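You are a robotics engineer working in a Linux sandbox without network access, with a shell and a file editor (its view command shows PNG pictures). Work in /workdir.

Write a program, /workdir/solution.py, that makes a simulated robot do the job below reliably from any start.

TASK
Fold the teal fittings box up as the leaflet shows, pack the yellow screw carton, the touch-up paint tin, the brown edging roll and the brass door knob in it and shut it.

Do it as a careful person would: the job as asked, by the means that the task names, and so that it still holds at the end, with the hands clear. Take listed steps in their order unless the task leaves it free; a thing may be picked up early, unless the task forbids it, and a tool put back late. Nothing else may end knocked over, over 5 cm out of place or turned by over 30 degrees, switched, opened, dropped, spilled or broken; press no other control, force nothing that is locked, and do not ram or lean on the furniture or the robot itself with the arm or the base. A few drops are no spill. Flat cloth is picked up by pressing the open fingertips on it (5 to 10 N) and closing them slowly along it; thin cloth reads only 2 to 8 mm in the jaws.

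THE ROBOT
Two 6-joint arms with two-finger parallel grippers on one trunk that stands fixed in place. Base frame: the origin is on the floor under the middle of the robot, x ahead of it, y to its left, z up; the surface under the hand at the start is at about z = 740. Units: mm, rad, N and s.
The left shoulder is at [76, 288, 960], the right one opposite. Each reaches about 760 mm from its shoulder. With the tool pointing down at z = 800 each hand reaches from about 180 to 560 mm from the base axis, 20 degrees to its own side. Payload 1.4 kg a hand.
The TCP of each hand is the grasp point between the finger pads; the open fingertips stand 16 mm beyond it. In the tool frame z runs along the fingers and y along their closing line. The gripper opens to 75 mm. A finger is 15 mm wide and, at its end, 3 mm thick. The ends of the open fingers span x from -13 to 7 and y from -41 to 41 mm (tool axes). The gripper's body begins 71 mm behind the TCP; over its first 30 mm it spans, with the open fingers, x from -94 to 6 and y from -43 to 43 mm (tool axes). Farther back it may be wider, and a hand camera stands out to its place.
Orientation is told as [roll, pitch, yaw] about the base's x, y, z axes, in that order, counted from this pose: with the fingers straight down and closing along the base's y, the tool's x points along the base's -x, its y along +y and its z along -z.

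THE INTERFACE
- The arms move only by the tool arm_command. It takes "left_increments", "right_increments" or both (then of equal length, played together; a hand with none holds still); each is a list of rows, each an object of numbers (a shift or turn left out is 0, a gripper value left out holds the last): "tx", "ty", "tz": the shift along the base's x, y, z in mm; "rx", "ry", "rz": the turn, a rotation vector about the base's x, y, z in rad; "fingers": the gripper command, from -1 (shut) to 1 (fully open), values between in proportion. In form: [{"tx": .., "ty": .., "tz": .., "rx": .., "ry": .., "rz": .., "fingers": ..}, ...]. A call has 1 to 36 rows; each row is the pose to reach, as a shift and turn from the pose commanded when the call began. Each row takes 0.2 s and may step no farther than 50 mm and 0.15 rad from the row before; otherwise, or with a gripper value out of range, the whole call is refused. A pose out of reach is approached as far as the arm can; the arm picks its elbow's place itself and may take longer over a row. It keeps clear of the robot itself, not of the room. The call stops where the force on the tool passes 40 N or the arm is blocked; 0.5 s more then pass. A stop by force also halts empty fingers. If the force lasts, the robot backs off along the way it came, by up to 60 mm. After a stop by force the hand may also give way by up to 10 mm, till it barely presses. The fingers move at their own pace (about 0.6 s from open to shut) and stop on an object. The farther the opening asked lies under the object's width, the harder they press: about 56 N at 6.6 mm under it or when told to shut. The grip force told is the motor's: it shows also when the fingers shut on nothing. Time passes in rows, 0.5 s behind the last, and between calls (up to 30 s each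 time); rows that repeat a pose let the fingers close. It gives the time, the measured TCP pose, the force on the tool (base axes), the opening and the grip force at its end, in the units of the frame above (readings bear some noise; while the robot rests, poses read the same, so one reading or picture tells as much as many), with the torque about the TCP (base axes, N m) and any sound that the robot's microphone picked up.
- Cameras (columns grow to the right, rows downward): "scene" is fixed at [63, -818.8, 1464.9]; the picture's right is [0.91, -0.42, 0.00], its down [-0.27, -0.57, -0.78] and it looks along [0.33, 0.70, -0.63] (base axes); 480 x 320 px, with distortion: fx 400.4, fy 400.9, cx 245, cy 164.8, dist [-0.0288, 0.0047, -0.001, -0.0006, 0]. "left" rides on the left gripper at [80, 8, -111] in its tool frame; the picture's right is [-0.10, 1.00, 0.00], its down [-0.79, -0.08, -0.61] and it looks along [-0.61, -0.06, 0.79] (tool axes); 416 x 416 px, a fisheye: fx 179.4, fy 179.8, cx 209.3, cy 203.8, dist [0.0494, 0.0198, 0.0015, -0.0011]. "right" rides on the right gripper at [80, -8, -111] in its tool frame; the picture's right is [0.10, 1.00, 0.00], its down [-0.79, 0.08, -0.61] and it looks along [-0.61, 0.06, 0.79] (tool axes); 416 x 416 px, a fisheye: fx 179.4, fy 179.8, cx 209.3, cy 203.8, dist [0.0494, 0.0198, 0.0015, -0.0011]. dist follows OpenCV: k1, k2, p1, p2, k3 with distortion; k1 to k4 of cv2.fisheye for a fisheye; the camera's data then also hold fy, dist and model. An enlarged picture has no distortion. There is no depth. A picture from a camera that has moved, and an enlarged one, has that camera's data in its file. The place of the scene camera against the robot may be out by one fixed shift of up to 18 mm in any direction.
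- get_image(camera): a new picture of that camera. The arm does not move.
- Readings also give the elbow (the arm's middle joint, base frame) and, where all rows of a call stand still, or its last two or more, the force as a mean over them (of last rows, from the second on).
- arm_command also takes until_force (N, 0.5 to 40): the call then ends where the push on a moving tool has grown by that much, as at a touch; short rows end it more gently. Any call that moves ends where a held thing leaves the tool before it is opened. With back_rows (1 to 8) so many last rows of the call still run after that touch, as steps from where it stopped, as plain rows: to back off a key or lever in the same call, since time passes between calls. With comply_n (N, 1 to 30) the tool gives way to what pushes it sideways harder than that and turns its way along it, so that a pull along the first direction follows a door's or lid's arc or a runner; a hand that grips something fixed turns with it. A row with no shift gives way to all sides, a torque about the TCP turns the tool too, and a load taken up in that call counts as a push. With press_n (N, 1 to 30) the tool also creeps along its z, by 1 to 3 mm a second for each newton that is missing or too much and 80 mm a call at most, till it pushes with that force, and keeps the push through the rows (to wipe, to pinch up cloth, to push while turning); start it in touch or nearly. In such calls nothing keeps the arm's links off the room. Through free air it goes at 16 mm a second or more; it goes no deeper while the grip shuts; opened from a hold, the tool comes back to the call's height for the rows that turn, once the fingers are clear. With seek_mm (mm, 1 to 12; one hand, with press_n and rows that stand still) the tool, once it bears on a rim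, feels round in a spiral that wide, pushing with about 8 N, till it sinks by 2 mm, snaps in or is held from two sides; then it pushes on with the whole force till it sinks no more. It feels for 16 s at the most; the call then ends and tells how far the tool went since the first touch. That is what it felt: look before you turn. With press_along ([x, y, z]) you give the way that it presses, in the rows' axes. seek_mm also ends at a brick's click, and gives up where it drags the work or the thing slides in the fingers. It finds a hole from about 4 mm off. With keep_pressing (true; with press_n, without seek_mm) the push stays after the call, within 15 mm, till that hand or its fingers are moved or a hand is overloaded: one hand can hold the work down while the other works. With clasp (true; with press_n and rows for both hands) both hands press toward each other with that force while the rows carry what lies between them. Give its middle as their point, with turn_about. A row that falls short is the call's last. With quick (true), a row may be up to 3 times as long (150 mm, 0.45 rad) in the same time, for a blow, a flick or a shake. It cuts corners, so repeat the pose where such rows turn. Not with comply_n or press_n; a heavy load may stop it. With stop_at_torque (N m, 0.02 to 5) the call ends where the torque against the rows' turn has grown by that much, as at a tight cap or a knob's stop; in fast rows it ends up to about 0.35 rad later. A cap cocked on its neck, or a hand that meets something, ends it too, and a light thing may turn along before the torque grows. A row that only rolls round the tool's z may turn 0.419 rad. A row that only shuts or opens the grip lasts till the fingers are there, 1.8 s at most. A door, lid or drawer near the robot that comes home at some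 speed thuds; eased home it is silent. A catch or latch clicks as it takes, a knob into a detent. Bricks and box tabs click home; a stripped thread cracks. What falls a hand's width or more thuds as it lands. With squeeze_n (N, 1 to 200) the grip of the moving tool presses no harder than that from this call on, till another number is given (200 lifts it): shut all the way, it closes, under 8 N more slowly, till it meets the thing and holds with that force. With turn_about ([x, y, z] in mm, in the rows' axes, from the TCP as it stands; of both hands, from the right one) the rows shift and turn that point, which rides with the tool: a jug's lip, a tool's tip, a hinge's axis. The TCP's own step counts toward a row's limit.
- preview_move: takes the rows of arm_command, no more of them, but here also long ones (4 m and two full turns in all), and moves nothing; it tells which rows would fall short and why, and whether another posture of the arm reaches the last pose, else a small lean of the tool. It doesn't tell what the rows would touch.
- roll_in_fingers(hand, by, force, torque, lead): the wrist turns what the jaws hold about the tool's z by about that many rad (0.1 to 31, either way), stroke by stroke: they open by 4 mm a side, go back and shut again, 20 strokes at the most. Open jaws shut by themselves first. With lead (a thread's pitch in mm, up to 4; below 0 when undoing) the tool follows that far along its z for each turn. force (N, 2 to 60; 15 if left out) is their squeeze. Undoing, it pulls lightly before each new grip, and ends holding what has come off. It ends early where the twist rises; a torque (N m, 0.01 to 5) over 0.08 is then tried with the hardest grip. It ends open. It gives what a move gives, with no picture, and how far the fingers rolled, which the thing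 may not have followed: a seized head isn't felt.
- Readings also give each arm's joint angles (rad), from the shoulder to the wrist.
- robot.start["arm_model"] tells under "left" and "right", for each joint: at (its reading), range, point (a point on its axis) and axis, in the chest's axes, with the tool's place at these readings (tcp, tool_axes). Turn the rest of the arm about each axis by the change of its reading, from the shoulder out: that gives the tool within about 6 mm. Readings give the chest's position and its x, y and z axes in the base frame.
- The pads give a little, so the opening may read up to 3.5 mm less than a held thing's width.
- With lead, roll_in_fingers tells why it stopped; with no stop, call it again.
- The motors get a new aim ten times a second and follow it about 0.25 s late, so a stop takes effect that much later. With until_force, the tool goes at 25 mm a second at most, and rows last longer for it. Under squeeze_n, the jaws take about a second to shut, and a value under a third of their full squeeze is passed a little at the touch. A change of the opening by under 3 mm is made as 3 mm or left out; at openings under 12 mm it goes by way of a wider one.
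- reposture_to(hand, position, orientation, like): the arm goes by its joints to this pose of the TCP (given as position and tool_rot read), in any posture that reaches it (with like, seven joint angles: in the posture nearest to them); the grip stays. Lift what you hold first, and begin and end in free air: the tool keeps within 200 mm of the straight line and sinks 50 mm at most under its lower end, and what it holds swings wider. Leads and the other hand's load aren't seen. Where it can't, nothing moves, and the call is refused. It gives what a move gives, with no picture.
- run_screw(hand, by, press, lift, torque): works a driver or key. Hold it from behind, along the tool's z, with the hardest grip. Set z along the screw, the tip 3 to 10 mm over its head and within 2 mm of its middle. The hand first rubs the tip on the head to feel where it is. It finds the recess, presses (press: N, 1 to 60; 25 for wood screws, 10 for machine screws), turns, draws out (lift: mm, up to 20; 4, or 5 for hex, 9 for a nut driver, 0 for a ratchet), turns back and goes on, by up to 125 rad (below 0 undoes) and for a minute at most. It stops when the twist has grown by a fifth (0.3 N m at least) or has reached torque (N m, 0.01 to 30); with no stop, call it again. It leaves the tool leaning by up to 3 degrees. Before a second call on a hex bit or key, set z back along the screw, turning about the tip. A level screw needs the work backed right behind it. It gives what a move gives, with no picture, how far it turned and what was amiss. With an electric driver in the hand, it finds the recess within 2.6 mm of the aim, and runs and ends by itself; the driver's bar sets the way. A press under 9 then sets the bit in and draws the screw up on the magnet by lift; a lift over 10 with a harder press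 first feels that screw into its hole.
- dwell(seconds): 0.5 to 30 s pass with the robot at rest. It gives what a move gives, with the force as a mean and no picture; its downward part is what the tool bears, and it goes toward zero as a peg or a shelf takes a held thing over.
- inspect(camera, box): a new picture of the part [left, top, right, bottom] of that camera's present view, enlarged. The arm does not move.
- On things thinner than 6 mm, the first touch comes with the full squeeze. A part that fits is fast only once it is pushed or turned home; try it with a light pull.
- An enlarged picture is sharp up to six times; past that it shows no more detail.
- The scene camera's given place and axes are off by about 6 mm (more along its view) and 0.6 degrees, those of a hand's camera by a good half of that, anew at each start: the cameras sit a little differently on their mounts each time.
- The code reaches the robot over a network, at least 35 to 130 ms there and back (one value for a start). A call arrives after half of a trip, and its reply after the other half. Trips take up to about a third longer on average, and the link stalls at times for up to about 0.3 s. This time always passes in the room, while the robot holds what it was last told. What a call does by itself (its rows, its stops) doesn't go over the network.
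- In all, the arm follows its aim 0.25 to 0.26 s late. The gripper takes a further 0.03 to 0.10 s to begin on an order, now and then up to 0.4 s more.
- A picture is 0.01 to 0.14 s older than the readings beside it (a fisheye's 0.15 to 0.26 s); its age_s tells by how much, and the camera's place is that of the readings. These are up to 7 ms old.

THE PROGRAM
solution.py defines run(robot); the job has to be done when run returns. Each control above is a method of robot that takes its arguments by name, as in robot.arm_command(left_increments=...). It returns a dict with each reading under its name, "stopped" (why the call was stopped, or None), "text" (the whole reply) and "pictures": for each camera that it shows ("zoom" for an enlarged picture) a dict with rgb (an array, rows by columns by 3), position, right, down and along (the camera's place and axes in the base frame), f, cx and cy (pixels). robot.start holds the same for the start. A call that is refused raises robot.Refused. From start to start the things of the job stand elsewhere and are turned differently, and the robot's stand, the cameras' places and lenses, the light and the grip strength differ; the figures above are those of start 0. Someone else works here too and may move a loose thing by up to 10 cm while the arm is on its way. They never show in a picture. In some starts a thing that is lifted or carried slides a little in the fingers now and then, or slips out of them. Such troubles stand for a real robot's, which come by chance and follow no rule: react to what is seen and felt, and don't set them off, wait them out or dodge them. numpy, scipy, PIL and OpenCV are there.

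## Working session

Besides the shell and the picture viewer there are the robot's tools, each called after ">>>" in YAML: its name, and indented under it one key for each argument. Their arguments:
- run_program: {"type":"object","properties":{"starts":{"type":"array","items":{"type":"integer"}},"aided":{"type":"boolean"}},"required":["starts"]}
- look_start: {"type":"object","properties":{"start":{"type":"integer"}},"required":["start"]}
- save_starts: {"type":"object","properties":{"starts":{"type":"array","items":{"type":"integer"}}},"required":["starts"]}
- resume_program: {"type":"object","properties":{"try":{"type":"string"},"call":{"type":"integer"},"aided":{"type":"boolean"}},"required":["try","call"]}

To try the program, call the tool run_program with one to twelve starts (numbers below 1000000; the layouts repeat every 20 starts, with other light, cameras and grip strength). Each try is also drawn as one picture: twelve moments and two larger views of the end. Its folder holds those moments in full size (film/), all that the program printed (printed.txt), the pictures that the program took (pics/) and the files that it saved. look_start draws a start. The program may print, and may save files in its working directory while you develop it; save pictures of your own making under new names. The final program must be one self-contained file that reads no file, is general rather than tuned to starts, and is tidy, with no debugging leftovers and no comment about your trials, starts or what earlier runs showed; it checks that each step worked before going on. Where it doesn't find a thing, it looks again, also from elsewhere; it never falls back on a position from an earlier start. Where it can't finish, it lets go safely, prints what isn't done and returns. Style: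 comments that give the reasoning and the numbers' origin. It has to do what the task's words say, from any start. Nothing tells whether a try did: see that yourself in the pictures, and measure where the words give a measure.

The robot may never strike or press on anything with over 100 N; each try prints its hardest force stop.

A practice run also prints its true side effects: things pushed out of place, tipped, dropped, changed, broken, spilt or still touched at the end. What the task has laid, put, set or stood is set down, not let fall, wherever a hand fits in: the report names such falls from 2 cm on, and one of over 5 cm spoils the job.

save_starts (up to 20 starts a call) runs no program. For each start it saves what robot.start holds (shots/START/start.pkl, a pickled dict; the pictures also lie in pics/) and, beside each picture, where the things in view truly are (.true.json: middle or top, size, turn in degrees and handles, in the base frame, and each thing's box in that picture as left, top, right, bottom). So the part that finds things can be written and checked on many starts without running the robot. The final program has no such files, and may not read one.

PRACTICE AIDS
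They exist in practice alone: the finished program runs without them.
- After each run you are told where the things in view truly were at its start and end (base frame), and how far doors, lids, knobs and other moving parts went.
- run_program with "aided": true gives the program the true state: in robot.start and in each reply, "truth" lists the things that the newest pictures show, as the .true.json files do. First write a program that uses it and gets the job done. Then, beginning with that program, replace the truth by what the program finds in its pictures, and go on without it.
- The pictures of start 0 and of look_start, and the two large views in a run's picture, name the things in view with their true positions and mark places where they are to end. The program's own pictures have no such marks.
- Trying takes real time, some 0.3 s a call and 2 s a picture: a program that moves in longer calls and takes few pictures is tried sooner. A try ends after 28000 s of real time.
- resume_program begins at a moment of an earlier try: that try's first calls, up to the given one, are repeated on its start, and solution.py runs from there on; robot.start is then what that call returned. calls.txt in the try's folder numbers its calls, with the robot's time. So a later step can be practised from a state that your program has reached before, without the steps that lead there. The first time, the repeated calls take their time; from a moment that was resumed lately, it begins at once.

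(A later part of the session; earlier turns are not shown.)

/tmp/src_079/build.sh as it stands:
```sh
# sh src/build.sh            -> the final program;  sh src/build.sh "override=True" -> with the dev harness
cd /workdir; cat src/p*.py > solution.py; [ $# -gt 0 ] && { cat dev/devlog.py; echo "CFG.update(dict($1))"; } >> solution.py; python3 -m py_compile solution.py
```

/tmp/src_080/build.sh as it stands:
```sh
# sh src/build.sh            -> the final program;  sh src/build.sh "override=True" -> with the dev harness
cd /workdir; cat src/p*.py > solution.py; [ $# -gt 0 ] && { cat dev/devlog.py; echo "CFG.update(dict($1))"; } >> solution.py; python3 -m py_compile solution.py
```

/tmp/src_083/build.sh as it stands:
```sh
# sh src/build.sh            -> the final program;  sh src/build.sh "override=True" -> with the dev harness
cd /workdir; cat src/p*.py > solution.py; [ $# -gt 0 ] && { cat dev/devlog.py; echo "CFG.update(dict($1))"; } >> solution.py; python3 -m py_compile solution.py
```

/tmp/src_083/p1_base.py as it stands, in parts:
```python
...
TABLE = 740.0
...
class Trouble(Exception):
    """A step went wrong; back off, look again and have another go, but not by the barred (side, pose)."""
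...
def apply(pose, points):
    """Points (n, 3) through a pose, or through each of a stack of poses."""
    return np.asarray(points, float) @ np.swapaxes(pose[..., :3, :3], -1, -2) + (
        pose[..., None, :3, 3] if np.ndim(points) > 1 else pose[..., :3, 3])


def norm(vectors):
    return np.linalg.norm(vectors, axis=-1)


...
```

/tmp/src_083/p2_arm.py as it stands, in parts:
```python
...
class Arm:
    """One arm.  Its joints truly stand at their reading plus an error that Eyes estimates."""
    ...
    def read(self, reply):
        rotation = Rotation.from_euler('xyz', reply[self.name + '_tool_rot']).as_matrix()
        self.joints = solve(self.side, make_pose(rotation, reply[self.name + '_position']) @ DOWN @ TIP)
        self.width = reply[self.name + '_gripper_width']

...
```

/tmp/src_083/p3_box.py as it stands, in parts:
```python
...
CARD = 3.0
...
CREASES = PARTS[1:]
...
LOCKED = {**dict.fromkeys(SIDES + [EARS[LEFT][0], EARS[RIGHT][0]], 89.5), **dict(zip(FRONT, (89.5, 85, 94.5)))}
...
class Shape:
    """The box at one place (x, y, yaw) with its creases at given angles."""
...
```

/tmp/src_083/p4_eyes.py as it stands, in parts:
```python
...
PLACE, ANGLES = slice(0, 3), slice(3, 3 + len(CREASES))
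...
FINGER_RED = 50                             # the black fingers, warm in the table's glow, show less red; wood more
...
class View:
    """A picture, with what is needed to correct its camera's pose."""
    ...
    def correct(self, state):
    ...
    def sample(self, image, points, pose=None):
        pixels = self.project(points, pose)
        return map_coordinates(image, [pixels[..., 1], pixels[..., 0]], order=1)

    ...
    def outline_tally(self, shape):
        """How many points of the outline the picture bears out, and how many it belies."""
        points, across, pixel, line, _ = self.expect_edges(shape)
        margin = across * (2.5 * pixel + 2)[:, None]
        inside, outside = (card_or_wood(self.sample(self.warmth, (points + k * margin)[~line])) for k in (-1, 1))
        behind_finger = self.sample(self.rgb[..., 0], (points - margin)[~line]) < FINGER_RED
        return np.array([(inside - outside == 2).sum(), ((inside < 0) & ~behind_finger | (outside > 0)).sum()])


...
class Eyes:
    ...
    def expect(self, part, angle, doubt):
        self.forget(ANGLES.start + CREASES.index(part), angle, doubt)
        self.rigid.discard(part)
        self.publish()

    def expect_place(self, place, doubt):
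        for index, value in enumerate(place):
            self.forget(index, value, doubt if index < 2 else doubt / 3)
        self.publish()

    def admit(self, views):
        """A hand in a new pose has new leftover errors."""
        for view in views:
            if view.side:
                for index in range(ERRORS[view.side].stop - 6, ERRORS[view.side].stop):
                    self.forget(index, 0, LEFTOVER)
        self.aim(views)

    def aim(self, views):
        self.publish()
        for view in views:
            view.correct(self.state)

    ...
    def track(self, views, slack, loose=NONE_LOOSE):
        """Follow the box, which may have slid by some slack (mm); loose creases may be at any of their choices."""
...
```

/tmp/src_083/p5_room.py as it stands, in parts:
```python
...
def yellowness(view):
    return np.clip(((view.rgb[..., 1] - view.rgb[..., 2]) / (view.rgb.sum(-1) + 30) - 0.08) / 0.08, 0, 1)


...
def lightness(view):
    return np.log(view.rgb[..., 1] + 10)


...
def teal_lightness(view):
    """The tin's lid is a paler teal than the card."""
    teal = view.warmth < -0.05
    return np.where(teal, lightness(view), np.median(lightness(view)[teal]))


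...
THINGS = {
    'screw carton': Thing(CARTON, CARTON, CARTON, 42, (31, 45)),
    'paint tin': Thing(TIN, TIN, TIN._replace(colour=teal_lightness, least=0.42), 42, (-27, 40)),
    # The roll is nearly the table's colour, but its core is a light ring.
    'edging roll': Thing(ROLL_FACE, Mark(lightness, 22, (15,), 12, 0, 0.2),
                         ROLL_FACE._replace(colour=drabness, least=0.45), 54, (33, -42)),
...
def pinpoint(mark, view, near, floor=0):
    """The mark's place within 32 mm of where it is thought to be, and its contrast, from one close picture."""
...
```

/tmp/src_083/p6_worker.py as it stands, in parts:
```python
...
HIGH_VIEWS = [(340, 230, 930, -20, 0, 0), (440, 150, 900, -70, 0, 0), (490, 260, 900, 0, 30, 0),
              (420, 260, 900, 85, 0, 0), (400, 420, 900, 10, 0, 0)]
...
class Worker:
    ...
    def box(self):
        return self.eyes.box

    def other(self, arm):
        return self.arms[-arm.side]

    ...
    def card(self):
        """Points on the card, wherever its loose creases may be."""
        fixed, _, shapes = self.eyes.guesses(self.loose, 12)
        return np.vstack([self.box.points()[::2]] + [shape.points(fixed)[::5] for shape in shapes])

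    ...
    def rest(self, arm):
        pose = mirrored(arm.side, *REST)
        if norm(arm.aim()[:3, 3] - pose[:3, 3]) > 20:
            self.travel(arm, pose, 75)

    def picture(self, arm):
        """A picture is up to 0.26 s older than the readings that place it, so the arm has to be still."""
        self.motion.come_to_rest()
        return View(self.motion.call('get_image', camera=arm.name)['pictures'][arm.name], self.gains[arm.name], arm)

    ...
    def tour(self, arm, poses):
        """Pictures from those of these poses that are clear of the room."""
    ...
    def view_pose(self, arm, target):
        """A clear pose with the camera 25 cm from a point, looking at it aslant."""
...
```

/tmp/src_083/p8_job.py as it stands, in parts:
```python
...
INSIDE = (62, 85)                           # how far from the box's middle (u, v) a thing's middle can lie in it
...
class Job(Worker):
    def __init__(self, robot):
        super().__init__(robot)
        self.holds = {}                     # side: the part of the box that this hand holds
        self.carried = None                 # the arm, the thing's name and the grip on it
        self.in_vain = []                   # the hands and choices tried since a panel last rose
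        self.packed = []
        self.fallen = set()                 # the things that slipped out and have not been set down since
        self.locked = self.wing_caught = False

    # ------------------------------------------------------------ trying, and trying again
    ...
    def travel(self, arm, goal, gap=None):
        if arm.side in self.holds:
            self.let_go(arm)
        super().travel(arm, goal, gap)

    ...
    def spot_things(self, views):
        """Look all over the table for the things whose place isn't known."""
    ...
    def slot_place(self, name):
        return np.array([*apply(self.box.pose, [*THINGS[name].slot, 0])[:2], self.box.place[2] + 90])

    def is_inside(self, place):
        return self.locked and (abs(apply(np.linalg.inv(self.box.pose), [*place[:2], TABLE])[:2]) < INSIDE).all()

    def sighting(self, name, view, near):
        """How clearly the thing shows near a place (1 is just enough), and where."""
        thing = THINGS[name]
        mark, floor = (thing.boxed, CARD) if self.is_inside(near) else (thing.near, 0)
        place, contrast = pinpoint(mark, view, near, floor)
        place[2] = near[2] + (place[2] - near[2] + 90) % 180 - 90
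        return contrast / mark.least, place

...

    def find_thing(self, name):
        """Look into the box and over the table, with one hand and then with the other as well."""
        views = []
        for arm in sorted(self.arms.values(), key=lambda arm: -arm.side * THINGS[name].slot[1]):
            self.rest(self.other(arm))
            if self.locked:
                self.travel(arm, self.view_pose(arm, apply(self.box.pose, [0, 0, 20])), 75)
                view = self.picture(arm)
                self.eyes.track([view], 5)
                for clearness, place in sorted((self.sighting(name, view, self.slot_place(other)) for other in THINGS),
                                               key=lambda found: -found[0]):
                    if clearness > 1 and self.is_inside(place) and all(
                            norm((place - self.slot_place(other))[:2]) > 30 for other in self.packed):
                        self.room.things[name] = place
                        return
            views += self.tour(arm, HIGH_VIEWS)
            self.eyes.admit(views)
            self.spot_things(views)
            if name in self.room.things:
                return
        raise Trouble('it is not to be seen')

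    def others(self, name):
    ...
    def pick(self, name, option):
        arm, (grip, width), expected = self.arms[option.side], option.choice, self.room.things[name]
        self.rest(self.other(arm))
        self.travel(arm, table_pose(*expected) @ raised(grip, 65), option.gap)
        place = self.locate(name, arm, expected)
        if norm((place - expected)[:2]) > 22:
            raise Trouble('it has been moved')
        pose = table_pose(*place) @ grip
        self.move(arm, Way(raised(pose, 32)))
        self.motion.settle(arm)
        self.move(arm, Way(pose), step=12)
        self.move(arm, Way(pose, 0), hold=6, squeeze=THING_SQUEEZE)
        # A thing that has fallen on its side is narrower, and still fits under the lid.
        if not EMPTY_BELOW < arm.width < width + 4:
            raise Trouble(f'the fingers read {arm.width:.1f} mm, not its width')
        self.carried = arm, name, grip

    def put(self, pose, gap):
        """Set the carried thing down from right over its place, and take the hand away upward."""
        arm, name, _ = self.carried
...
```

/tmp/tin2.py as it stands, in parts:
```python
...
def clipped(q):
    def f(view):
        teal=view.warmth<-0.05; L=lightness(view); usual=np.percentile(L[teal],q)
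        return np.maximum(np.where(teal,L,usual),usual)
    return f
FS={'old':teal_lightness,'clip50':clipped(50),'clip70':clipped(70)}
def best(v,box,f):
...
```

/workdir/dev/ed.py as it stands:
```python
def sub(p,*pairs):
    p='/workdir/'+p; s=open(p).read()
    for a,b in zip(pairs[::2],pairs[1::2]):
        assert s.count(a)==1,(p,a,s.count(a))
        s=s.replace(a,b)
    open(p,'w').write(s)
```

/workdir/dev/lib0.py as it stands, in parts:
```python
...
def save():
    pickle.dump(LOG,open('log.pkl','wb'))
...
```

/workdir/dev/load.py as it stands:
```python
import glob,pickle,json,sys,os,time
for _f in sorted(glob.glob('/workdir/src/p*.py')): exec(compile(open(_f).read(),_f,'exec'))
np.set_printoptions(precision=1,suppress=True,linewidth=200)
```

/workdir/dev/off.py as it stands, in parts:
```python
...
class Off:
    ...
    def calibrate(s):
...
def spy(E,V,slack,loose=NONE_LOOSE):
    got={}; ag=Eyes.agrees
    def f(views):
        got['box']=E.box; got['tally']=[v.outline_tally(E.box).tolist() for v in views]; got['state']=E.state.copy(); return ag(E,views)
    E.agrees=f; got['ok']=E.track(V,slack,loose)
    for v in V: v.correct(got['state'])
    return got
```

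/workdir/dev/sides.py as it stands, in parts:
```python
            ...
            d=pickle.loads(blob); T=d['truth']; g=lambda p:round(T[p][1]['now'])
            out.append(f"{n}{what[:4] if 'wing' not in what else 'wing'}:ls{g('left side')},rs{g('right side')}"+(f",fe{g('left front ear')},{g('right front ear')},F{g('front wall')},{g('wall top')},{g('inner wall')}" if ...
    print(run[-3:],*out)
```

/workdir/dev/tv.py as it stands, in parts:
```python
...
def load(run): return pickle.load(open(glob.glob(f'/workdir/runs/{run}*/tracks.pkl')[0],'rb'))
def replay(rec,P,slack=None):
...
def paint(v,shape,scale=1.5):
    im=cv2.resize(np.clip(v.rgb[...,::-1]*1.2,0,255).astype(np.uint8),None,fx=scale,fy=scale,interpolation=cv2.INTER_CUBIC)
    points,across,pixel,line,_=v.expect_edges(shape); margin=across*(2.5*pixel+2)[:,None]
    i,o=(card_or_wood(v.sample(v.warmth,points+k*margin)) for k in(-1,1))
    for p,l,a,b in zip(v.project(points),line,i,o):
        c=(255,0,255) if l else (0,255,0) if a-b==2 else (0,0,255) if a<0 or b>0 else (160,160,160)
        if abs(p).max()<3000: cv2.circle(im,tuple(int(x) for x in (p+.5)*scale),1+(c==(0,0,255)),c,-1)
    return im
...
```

View /tmp/bad.png

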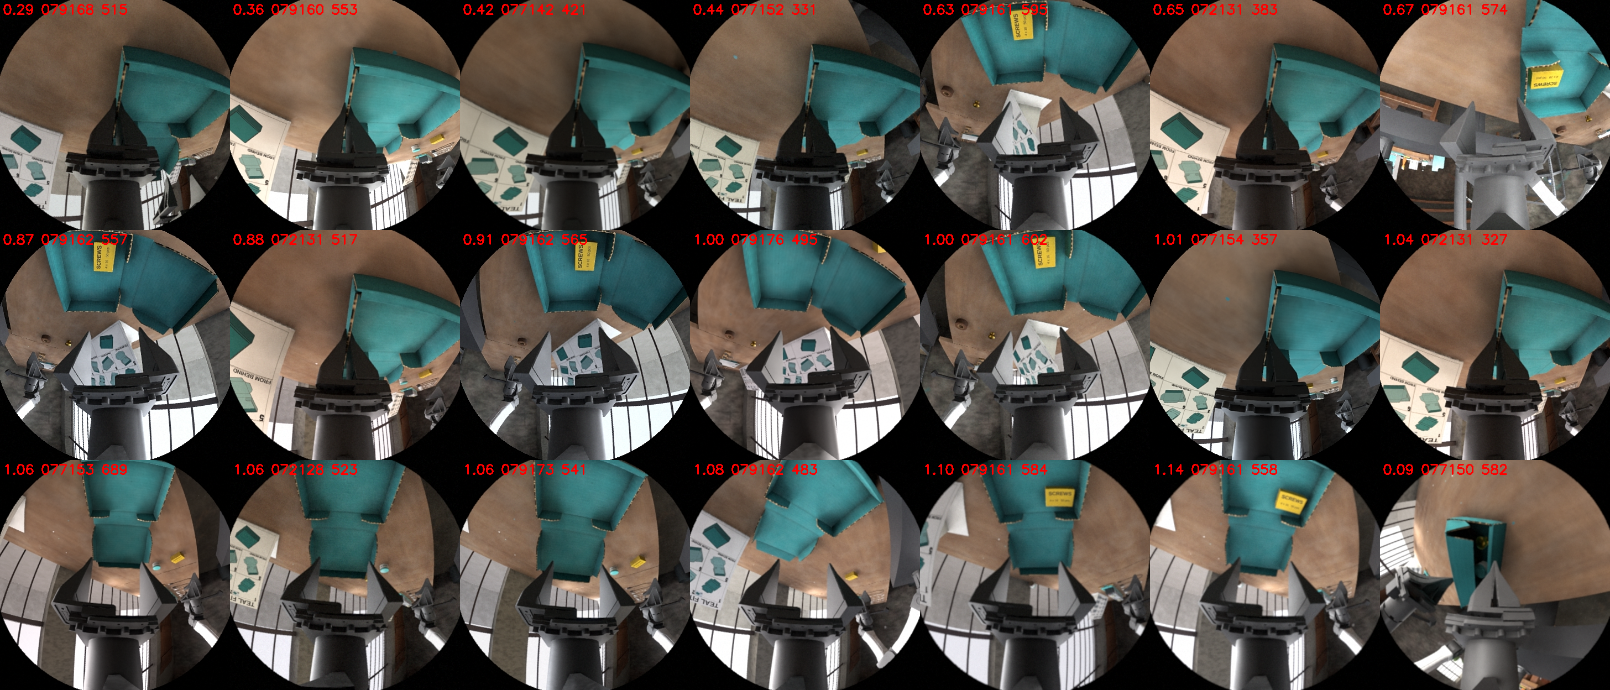

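```bash
cd /workdir; python3 - <<'EOF'
exec(open('dev/ed.py').read())
sub('src/p5_room.py',
'''    """The tin's lid is a paler teal than the card."""
    teal = view.warmth < -0.05
    return np.where(teal, lightness(view), np.median(lightness(view)[teal]))
''','''    """The tin's lid is a paler teal than the card.  All else reads 0, as does what lies outside the picture."""
    teal = view.warmth < -0.05
    return teal * np.maximum(lightness(view) - np.median(lightness(view)[teal]), 0)
''',
"least=0.42)","least=0.38)")
sub('src/p8_job.py',
"""        self.fallen = set()                 # the things that slipped out and have not been set down since
""","""        self.fallen = set()                 # the things that slipped out and have not been set down since
        self.maybe_inside = set()           # the things that, if lost, are looked for in the box first
""",
'''    def find_thing(self, name):
        """Look into the box and over the table, with one hand and then with the other as well."""
        views = []
        for arm in sorted(self.arms.values(), key=lambda arm: -arm.side * THINGS[name].slot[1]):
            self.rest(self.other(arm))
            if self.locked:
                self.travel(arm, self.view_pose(arm, apply(self.box.pose, [0, 0, 20])), 75)
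                view = self.picture(arm)
                self.eyes.track([view], 5)
                for clearness, place in sorted((self.sighting(name, view, self.slot_place(other)) for other in THINGS),
                                               key=lambda found: -found[0]):
                    if clearness > 1 and self.is_inside(place) and all(
                            norm((place - self.slot_place(other))[:2]) > 30 for other in self.packed):
                        self.room.things[name] = place
                        return
            views += self.tour(arm, HIGH_VIEWS)
            self.eyes.admit(views)
            self.spot_things(views)
            if name in self.room.things:
                return
        raise Trouble('it is not to be seen')
''','''    def spot_inside(self, name, arm):
        """Whether this hand sees the thing in the box."""
        self.travel(arm, self.view_pose(arm, apply(self.box.pose, [0, 0, 20])), 75)
        view = self.picture(arm)
        self.eyes.track([view], 5)
        for clearness, place in sorted((self.sighting(name, view, self.slot_place(other)) for other in THINGS),
                                       key=lambda found: -found[0]):
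            if clearness > 1 and self.is_inside(place) and all(
                    norm((place - self.slot_place(other))[:2]) > 30 for other in self.packed):
                self.room.things[name] = place
                return True
        return False

    def find_thing(self, name):
        """Look into the box and over the table, with one hand and then with the other as well.

        Should a sighting in the box prove false, the next search goes over the table first."""
        views = []
        for arm in sorted(self.arms.values(), key=lambda arm: -arm.side * THINGS[name].slot[1]):
            self.rest(self.other(arm))
            if self.locked and name in self.maybe_inside and self.spot_inside(name, arm):
                self.maybe_inside.remove(name)
                return
            views += self.tour(arm, HIGH_VIEWS)
            self.eyes.admit(views)
            self.spot_things(views)
            if name in self.room.things:
                return
        self.maybe_inside.add(name)
        raise Trouble('it is not to be seen')
''',
"""        self.carried = arm, name, grip
""","""        self.carried = arm, name, grip
        if self.locked:
            self.maybe_inside.add(name)
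""")
s=open('/tmp/tin2.py').read()
s=s.replace("FS={'old':teal_lightness,'clip50':clipped(50),'clip70':clipped(70)}","FS={'clip50':teal_lightness}").replace("[::2]","[1::2]")
open('/tmp/tin2.py','w').write(s)
EOF
python3 /tmp/tin2.py | tail -9; cat /workdir/runs/083_start2{19,21,24,27}/printed.txt | cut -c1-120; grep -v "arm_command$\|get_image$\|inspect$\|dwell$" runs/083_start219/calls.txt | head
```

```text
clip50 true 162 [0.09 0.49 0.54 0.61 0.67 0.77] false 195 [0.1  0.16 0.18 0.21 0.23] err [ 7.39 12.14 15.23]
    [(0.09, '077t159', 579), (0.41, '079t171', 941), (0.45, '079t176', 590), (0.49, '079t176', 572), (0.5, '079t176', 581)] [(0.2, '077t147', 328), (0.2, '077t142', 356), (0.21, '077t152', 317), (0.21, '072t126', 317), (0.23, '079t162', 323)]
clip50 [0.15 0.15 0.16 0.16 0.16 0.16 0.16 0.16 0.16 0.16 0.16 0.17 0.17 0.17 0.17 0.17 0.17 0.18 0.18 0.18 0.19 0.2  0.2  0.21 0.21 0.23]
714 True [389.   -14.98  39.61] [0.12]
736 True [386.04 -12.08  38.28] [0.12]
758 True [388.99 -15.34  39.56] [0.12]
779 True [384.99 -12.12  37.98] [0.12]
814 True [441.12 -65.99  45.93] [0.14]
moving the door knob aside: it is not where it should be
folding the left wing in: stopped in row 3 (left hand): the force on the tool passed its limit at 40 N (the readings are
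The box is folded, packed and shut.
folding the left wing in: the left fingers read 0.0 mm, not a card
folding the right wing in: stopped in row 5 (left hand): the arm was blocked (hand on something outside); the commanded 
The box is folded, packed and shut.
locking the front wall: the right fingers read 0.0 mm, not a card
folding the left wing in: stopped in row 2 (left hand): the force on the tool passed its limit at 40 N (the readings are
folding the left wing in: stopped in row 2 (left hand): the force on the tool passed its limit at 40 N (the readings are
The box is folded, packed and shut.
folding the left front ear in: a pose was out of reach
folding the left front ear in: a pose was out of reach
The box is folded, packed and shut.
1 0.8 s reposture_to
2 1.7 s reposture_to
470 812.5 s reposture_to
481 829.5 s reposture_to
```

```bash
cd /workdir; sed -i 's/least=0.38)/least=0.36)/' src/p5_room.py; python3 - <<'EOF'
import glob,os
from PIL import Image, ImageDraw
rows=[]
for run in ('083_start219','083_start224','083_start221','083_start227'):
    calls=[l.split() for l in open(f'/workdir/runs/{run}/calls.txt')]
    names=sorted(os.path.basename(f)[:-4] for f in glob.glob(f'/workdir/runs/{run}/pics/*.png'))[3:]
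    pc=[int(c[0]) for c in calls if c[3] in('get_image','inspect')]
    print(run,len(pc),len(names))
    seq=[n.split('_')[1] for n in names]
    # a recovery starts with zoom,left,left,right,right
    for j in range(20,len(seq)-5):
        if seq[j:j+5]==['zoom','left','left','right','right'] and seq[j-2:j]!=['left','right'] or seq[j-1:j+5]==['zoom','zoom','left','left','right','right']:
            print('  recover at',names[j],'call',pc[j],'before:',names[j-4:j],[(c[0],c[1],c[3][:3]) for c in calls[pc[j-1]-1:pc[j]]])
            rows.append((run,names[j-1],names[j],names[j+2]))
W=Image.new('RGB',(416*4,416*2))
for i,(run,a,z,b) in enumerate([r for r in rows if not(r[0][-3:]=='219' and int(r[1][:3])<200)][:8]):
    im=Image.open(f'/workdir/runs/{run}/pics/{a}.png').convert('RGB'); im.thumbnail((416,416)); ImageDraw.Draw(im).text((4,4),run[-3:]+' '+a,fill='red'); W.paste(im,(416*(i%4),416*(i//4)))
W.save('/tmp/stops.png')
EOF
```

```text
083_start219 210 210
  recover at 152_zoom call 124 before: ['131_left', '136_right', '145_right', '149_right'] [('121', '200.2', 'get'), ('122', '202.0', 'arm'), ('123', '204.9', 'arm'), ('124', '205.0', 'ins')]
  recover at 524_zoom call 471 before: ['511_left', '512_right', '513_zoom', '516_left'] [('464', '801.2', 'get'), ('465', '802.3', 'arm'), ('466', '804.3', 'arm'), ('467', '805.5', 'arm'), ('468', '807.7', 'arm'), ('469', '811.7', 'arm'), ('470', '812.5', 'rep'), ('471', '812.7', 'ins')]
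083_start224 204 204
  recover at 520_zoom call 469 before: ['507_left', '508_right', '509_zoom', '512_left'] [('461', '796.5', 'get'), ('462', '797.5', 'arm'), ('463', '798.4', 'arm'), ('464', '799.6', 'arm'), ('465', '800.5', 'arm'), ('466', '802.4', 'arm'), ('467', '805.6', 'arm'), ('468', '806.4', 'rep'), ('469', '806.4', 'ins')]
  recover at 545_zoom call 493 before: ['525_left', '528_right', '533_right', '537_left'] [('485', '833.9', 'get'), ('486', '834.9', 'arm'), ('487', '835.7', 'arm'), ('488', '836.9', 'arm'), ('489', '837.8', 'arm'), ('490', '839.8', 'arm'), ('491', '842.9', 'arm'), ('492', '843.7', 'rep'), ('493', '843.8', 'ins')]
083_start221 197 197
  recover at 479_zoom call 430 before: ['465_left', '466_right', '467_zoom', '470_left'] [('421', '710.7', 'get'), ('422', '711.7', 'arm'), ('423', '712.5', 'arm'), ('424', '713.4', 'arm'), ('425', '715.5', 'arm'), ('426', '716.7', 'arm'), ('427', '718.5', 'arm'), ('428', '721.2', 'arm'), ('429', '721.9', 'rep'), ('430', '722.0', 'ins')]
  recover at 579_zoom call 526 before: ['564_left', '565_right', '566_zoom', '570_left'] [('517', '878.3', 'get'), ('518', '879.4', 'arm'), ('519', '881.4', 'arm'), ('520', '883.3', 'arm'), ('521', '884.9', 'arm'), ('522', '887.3', 'arm'), ('523', '889.3', 'arm'), ('524', '895.0', 'arm'), ('525', '895.9', 'rep'), ('526', '896.0', 'ins')]
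083_start227 226 226
  recover at 322_zoom call 283 before: ['301_right', '302_zoom', '305_right', '311_left'] [('273', '413.5', 'get'), ('274', '414.9', 'arm'), ('275', '416.9', 'arm'), ('276', '417.6', 'arm'), ('277', '419.4', 'arm'), ('278', '421.2', 'arm'), ('279', '427.3', 'arm'), ('280', '428.0', 'rep'), ('281', '431.4', 'arm'), ('282', '432.1', 'rep'), ('283', '432.2', 'ins')]
```

View /tmp/stops.png

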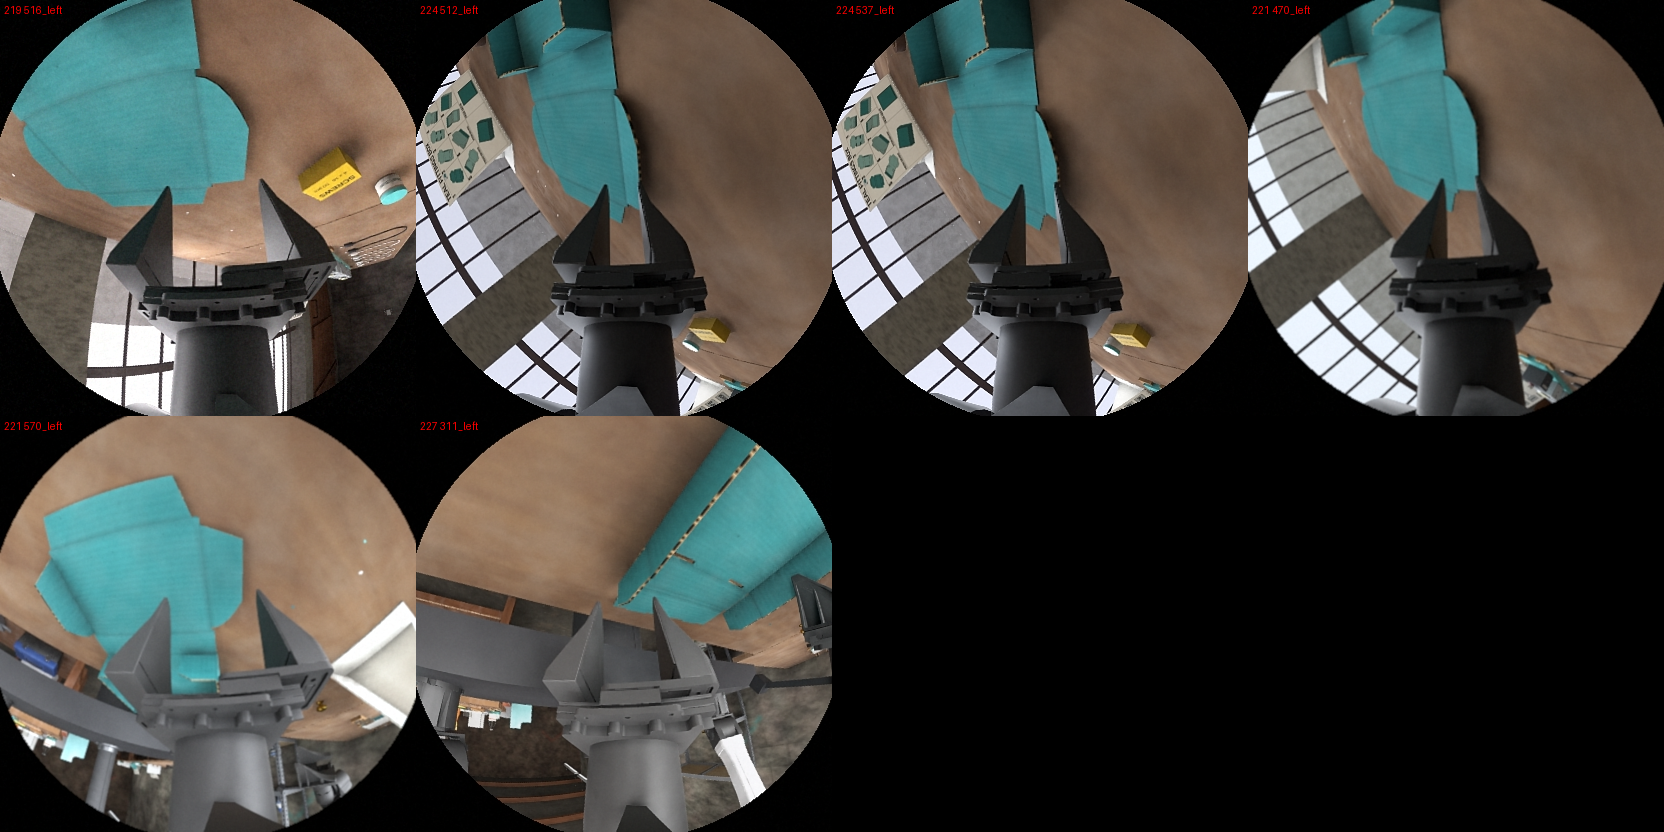

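```bash
cd /workdir; cat > /tmp/roll.py <<'EOF'
exec(open('/workdir/dev/load.py').read())
NAMES={'screw carton':'yellow screw carton','edging roll':'brown edging roll','door knob':'brass door knob'}
R={k:([],[]) for k in NAMES}; keep={}
for run in sorted(glob.glob('/workdir/runs/079_*')+glob.glob('/workdir/runs/077_*')[:5]):
    T,P=pickle.load(open(run+'/tracks.pkl','rb'))
    for rec in T:
        if not rec['who'].startswith(('find_thing','find_box')): continue
        for n in rec['views']:
            p,g,a,truth=P[n]
            if not a or truth['inner wall']['now']<85 or truth['wall top']['now']<78 or truth['back wall']['now']>50: continue
            st=rec['after']; box=Shape(st[PLACE],zip(CREASES,st[ANGLES])); inv=np.linalg.inv(box.pose)
            arm=Arm(a[0]); arm.joints,arm.sense=a[1],a[2]; v=View(p,g,arm); v.correct(st); local=apply(inv,v.eye)
            if np.hypot(*local[:2])>1.3*local[2]: continue
            inside={k:np.array(t['centre'][:2]) for k,t in truth.items() if k in(*NAMES.values(),'touch-up paint tin') and (abs(apply(inv,np.array(t['centre'],float))[:2])<INSIDE).all()}
            for name,full in NAMES.items():
                m=THINGS[name].boxed; col=m.colour(v); r=[(0,np.zeros(3))]
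                for th in THINGS.values():
                    place,c=pinpoint(m._replace(colour=lambda _:col),v,np.array([*apply(box.pose,[*th.slot,0])[:2],0]),CARD)
                    if (abs(apply(inv,[*place[:2],TABLE])[:2])<INSIDE).all() and all(norm(place[:2]-q)>30 for k,q in inside.items() if k!=full): r.append((c/m.least,place))
                c=max(r,key=lambda x:x[0])[0]; R[name][full not in inside].append(round(float(c),2))
for k,(t,f) in R.items(): print(k,'true',len(t),sorted(t)[:10],'false',len(f),sorted(f)[-10:])
EOF
time python3 /tmp/roll.py; python3 - <<'EOF'
import glob,os
from PIL import Image, ImageDraw
run='083_start212'
names=sorted(os.path.basename(f)[:-4] for f in glob.glob(f'/workdir/runs/{run}/pics/*.png')); seq=[n.split('_')[1] for n in names]
j=[j for j in range(150,len(seq)-5) if seq[j:j+5]==['zoom','left','left','right','right'] and seq[j-1]=='zoom'][0]
ns=names[j-6:j+2]; print(ns)
W=Image.new('RGB',(416*4,416*2))
for i,n in enumerate(ns):
    im=Image.open(f'/workdir/runs/{run}/pics/{n}.png').convert('RGB'); im.thumbnail((416,416)); ImageDraw.Draw(im).text((4,4),n,fill='red'); W.paste(im,(416*(i%4),416*(i//4)))
W.save('/tmp/s212.png')
EOF
```

```text
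screw carton true 63 [1.51, 1.51, 1.52, 1.54, 1.56, 1.62, 1.62, 1.63, 1.63, 1.63] false 12 [0.0, 0.0, 0.0, 0.0, 0.0, 0.0, 0.0, 0.0, 0.0, 0.0]
edging roll true 45 [1.75, 1.79, 1.84, 1.85, 1.85, 1.86, 1.87, 1.87, 1.87, 1.88] false 30 [0.03, 0.03, 0.04, 0.05, 0.07, 0.07, 0.09, 0.09, 0.14, 0.14]
door knob true 30 [1.55, 1.55, 1.56, 1.56, 1.57, 1.58, 1.58, 1.59, 1.6, 1.6] false 45 [0.91, 0.91, 0.91, 0.91, 0.91, 0.92, 0.92, 0.92, 0.92, 0.93]
['670_right', '671_zoom', '677_left', '684_left', '685_right', '686_zoom', '694_zoom', '696_left']
real	0m31.450s
user	0m30.476s
sys	0m1.124s
```

View /tmp/s212.png

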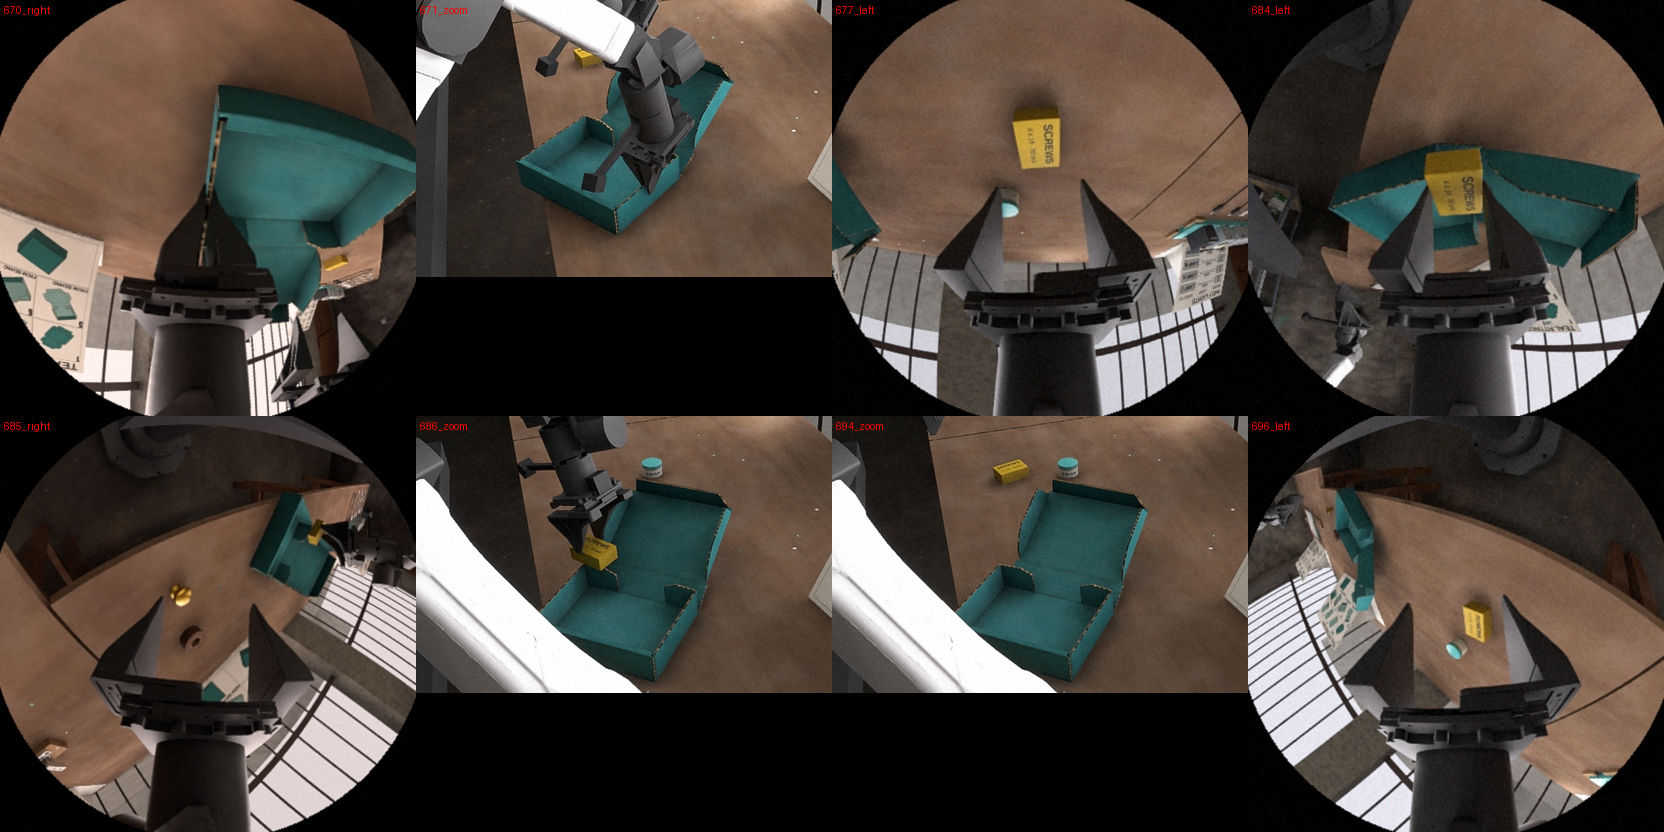

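```bash
cd /workdir; cat > /tmp/c212.py <<'EOF'
exec(open('/workdir/dev/off.py').read())
import copy
O=Off('083_start212'); E0=O.calibrate()
ang=dict.fromkeys(CREASES,87.); ang.update(LOCKED); ang.update({'back wall':27.,'lid':1,'left side':89,'right side':89})
for p,a in ang.items(): E0.expect(p,a,2)
V=[O.view(n) for n in (694,696)]; E0.aim(V); E0.expect_place((385,-10,45),15); print(E0.track(V,15),E0.box.place)
ims=[]
for ns in ((684,),(684,685,686)):
    E=copy.deepcopy(E0); V=[O.view(n) for n in ns]; g=spy(E,V,3); print(ns,g['ok'],g['tally'],g['box'].place)
ims=[cv2.resize(paint(v,g['box'],1.3),(540,540)) for v in V]; cv2.imwrite('/tmp/chk.png',np.hstack(ims))
out=[]
for run in sorted(glob.glob('/workdir/runs/077_*')+glob.glob('/workdir/runs/072_*')):
    T,P=pickle.load(open(run+'/tracks.pkl','rb')); row=[]
    for rec in T:
        if rec['who'].startswith('glance') and 'pack' in rec['who'] and len(rec['views'])==1:
            E,V,g=replay(rec,P); row.append(g['tally'][1]/g['tally'][0])
    if len(row)==4: out.append(row)
np.set_printoptions(precision=3); print(np.median(out,0),np.max(out,0))
EOF
python3 /tmp/c212.py; python3 - <<'EOF'
exec(open('dev/ed.py').read())
sub('src/p4_eyes.py',
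"""        behind_finger = self.sample(self.rgb[..., 0], (points - margin)[~line]) < FINGER_RED
        return np.array([(inside - outside == 2).sum(), ((inside < 0) & ~behind_finger | (outside > 0)).sum()])
""","""        # A finger or a yellow thing in front of the card is as warm as wood, and tells nothing.
        red, yellow = (self.sample(image, (points - margin)[~line]) for image in (self.rgb[..., 0], yellowness(self)))
        bare = (inside < 0) & (red > FINGER_RED) & (yellow < 0.5)
        return np.array([(inside - outside == 2).sum(), (bare | (outside > 0)).sum()])
""")
EOF
python3 /tmp/c212.py
```

```text
True [396.6 -88.6  50.4]
(684,) True [[117, 1]] [395.  -90.8  51. ]
(684, 685, 686) True [[129, 2], [163, 5], [95, 7]] [396.7 -88.8  50.6]
[0.    0.011 0.    0.   ] [0.057 0.011 0.009 0.01 ]
True [396.6 -88.6  50.4]
(684,) True [[117, 0]] [395.  -90.8  51. ]
(684, 685, 686) True [[129, 1], [163, 0], [95, 0]] [396.7 -88.8  50.6]
[0.    0.011 0.    0.   ] [0.047 0.011 0.009 0.01 ]
```

View /tmp/chk.png

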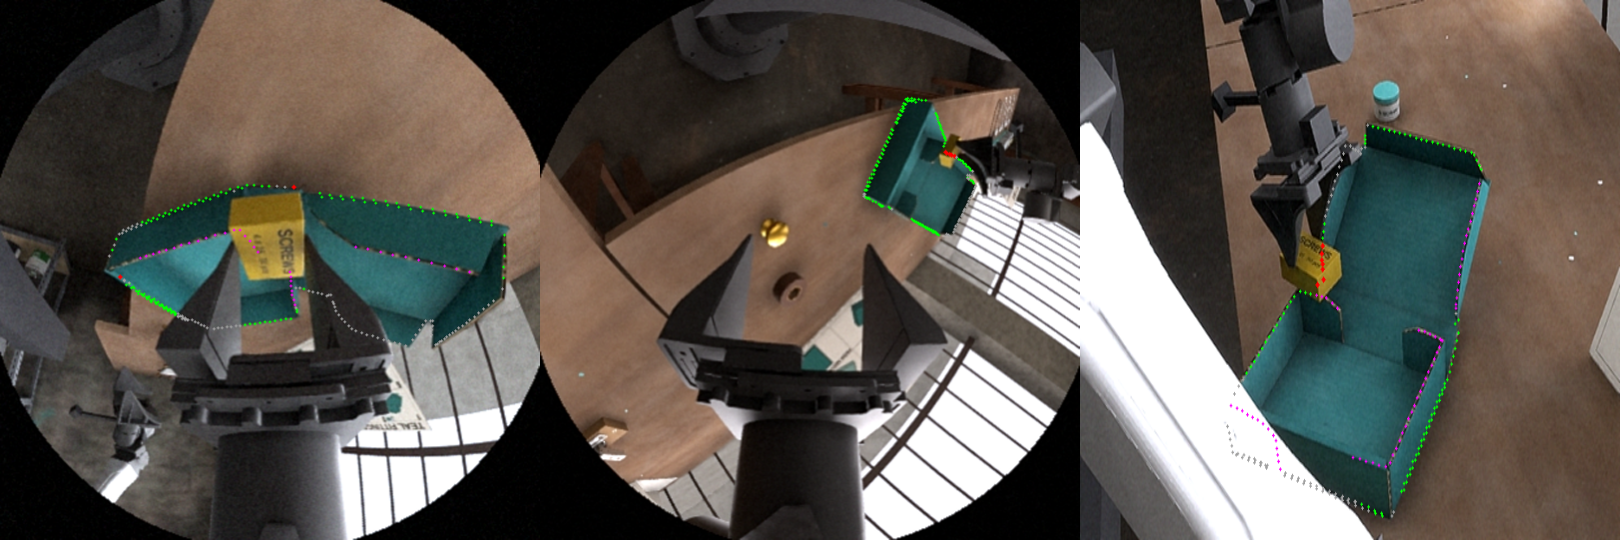

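```bash
cd /workdir; cp /tmp/src_083/p4_eyes.py src/; sh src/build.sh; diff /tmp/solution_083.py solution.py; awk 'length>120' solution.py | wc -l; timeout 250 python3 dev/dry2.py 17 2>&1 | grep -v "'prise'" | tail -8 | cut -c1-200; sh src/build.sh; tail -3 solution.py
```

```text
839c839
<     """The tin's lid is a paler teal than the card."""
---
>     """The tin's lid is a paler teal than the card.  All else reads 0, as does what lies outside the picture."""
841c841
<     return np.where(teal, lightness(view), np.median(lightness(view)[teal]))
---
>     return teal * np.maximum(lightness(view) - np.median(lightness(view)[teal]), 0)
855c855
<     'paint tin': Thing(TIN, TIN, TIN._replace(colour=teal_lightness, least=0.42), 42, (-27, 40)),
---
>     'paint tin': Thing(TIN, TIN, TIN._replace(colour=teal_lightness, least=0.36), 42, (-27, 40)),
1598a1599
>         self.maybe_inside = set()           # the things that, if lost, are looked for in the box first
2095a2097,2109
>     def spot_inside(self, name, arm):
>         """Whether this hand sees the thing in the box."""
>         self.travel(arm, self.view_pose(arm, apply(self.box.pose, [0, 0, 20])), 75)
>         view = self.picture(arm)
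>         self.eyes.track([view], 5)
>         for clearness, place in sorted((self.sighting(name, view, self.slot_place(other)) for other in THINGS),
>                                        key=lambda found: -found[0]):
>             if clearness > 1 and self.is_inside(place) and all(
>                     norm((place - self.slot_place(other))[:2]) > 30 for other in self.packed):
>                 self.room.things[name] = place
>                 return True
>         return False
> 
2097c2111,2113
<         """Look into the box and over the table, with one hand and then with the other as well."""
---
>         """Look into the box and over the table, with one hand and then with the other as well.
> 
>         Should a sighting in the box prove false, the next search goes over the table first."""
2101,2110c2117,2119
<             if self.locked:
<                 self.travel(arm, self.view_pose(arm, apply(self.box.pose, [0, 0, 20])), 75)
<                 view = self.picture(arm)
<                 self.eyes.track([view], 5)
<                 for clearness, place in sorted((self.sighting(name, view, self.slot_place(other)) for other in THINGS),
<                                                key=lambda found: -found[0]):
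<                     if clearness > 1 and self.is_inside(place) and all(
<                             norm((place - self.slot_place(other))[:2]) > 30 for other in self.packed):
<                         self.room.things[name] = place
<                         return
---
>             if self.locked and name in self.maybe_inside and self.spot_inside(name, arm):
>                 self.maybe_inside.remove(name)
>                 return
2115a2125
>         self.maybe_inside.add(name)
2143a2154,2155
>         if self.locked:
>             self.maybe_inside.add(name)
0
start17 calls 334 pics 165 t 699 cpu 46 left side up[380, 0, 0] left back ea[415, 0, 13] right front [415, 0, -13] locking the [460, 30, 38] left wing in[305, -60, 45] raising the [355, -10, 38] shutt
   low []
   warn
     ('he right wing in', -1, 'card', -13, 'send/prise row 0/6 ball 18 at [ 31. -97.  50.]')
     ('he right wing in', -1, 'card', -13, 'send/prise row 0/7 ball 18 at [ 31. -97.  50.]')
     ('he right wing in', -1, 'card', -14, 'send/prise row 6/7 ball 18 at [ 47. -97.  50.]')
     ('he right wing in', -1, 'card', -21, 'send/prise row 1/8 ball 18 at [ 39. -97.  50.]')
            return job.release_all()
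        except Trouble as trouble:
            print(f'letting go: {trouble}')
```

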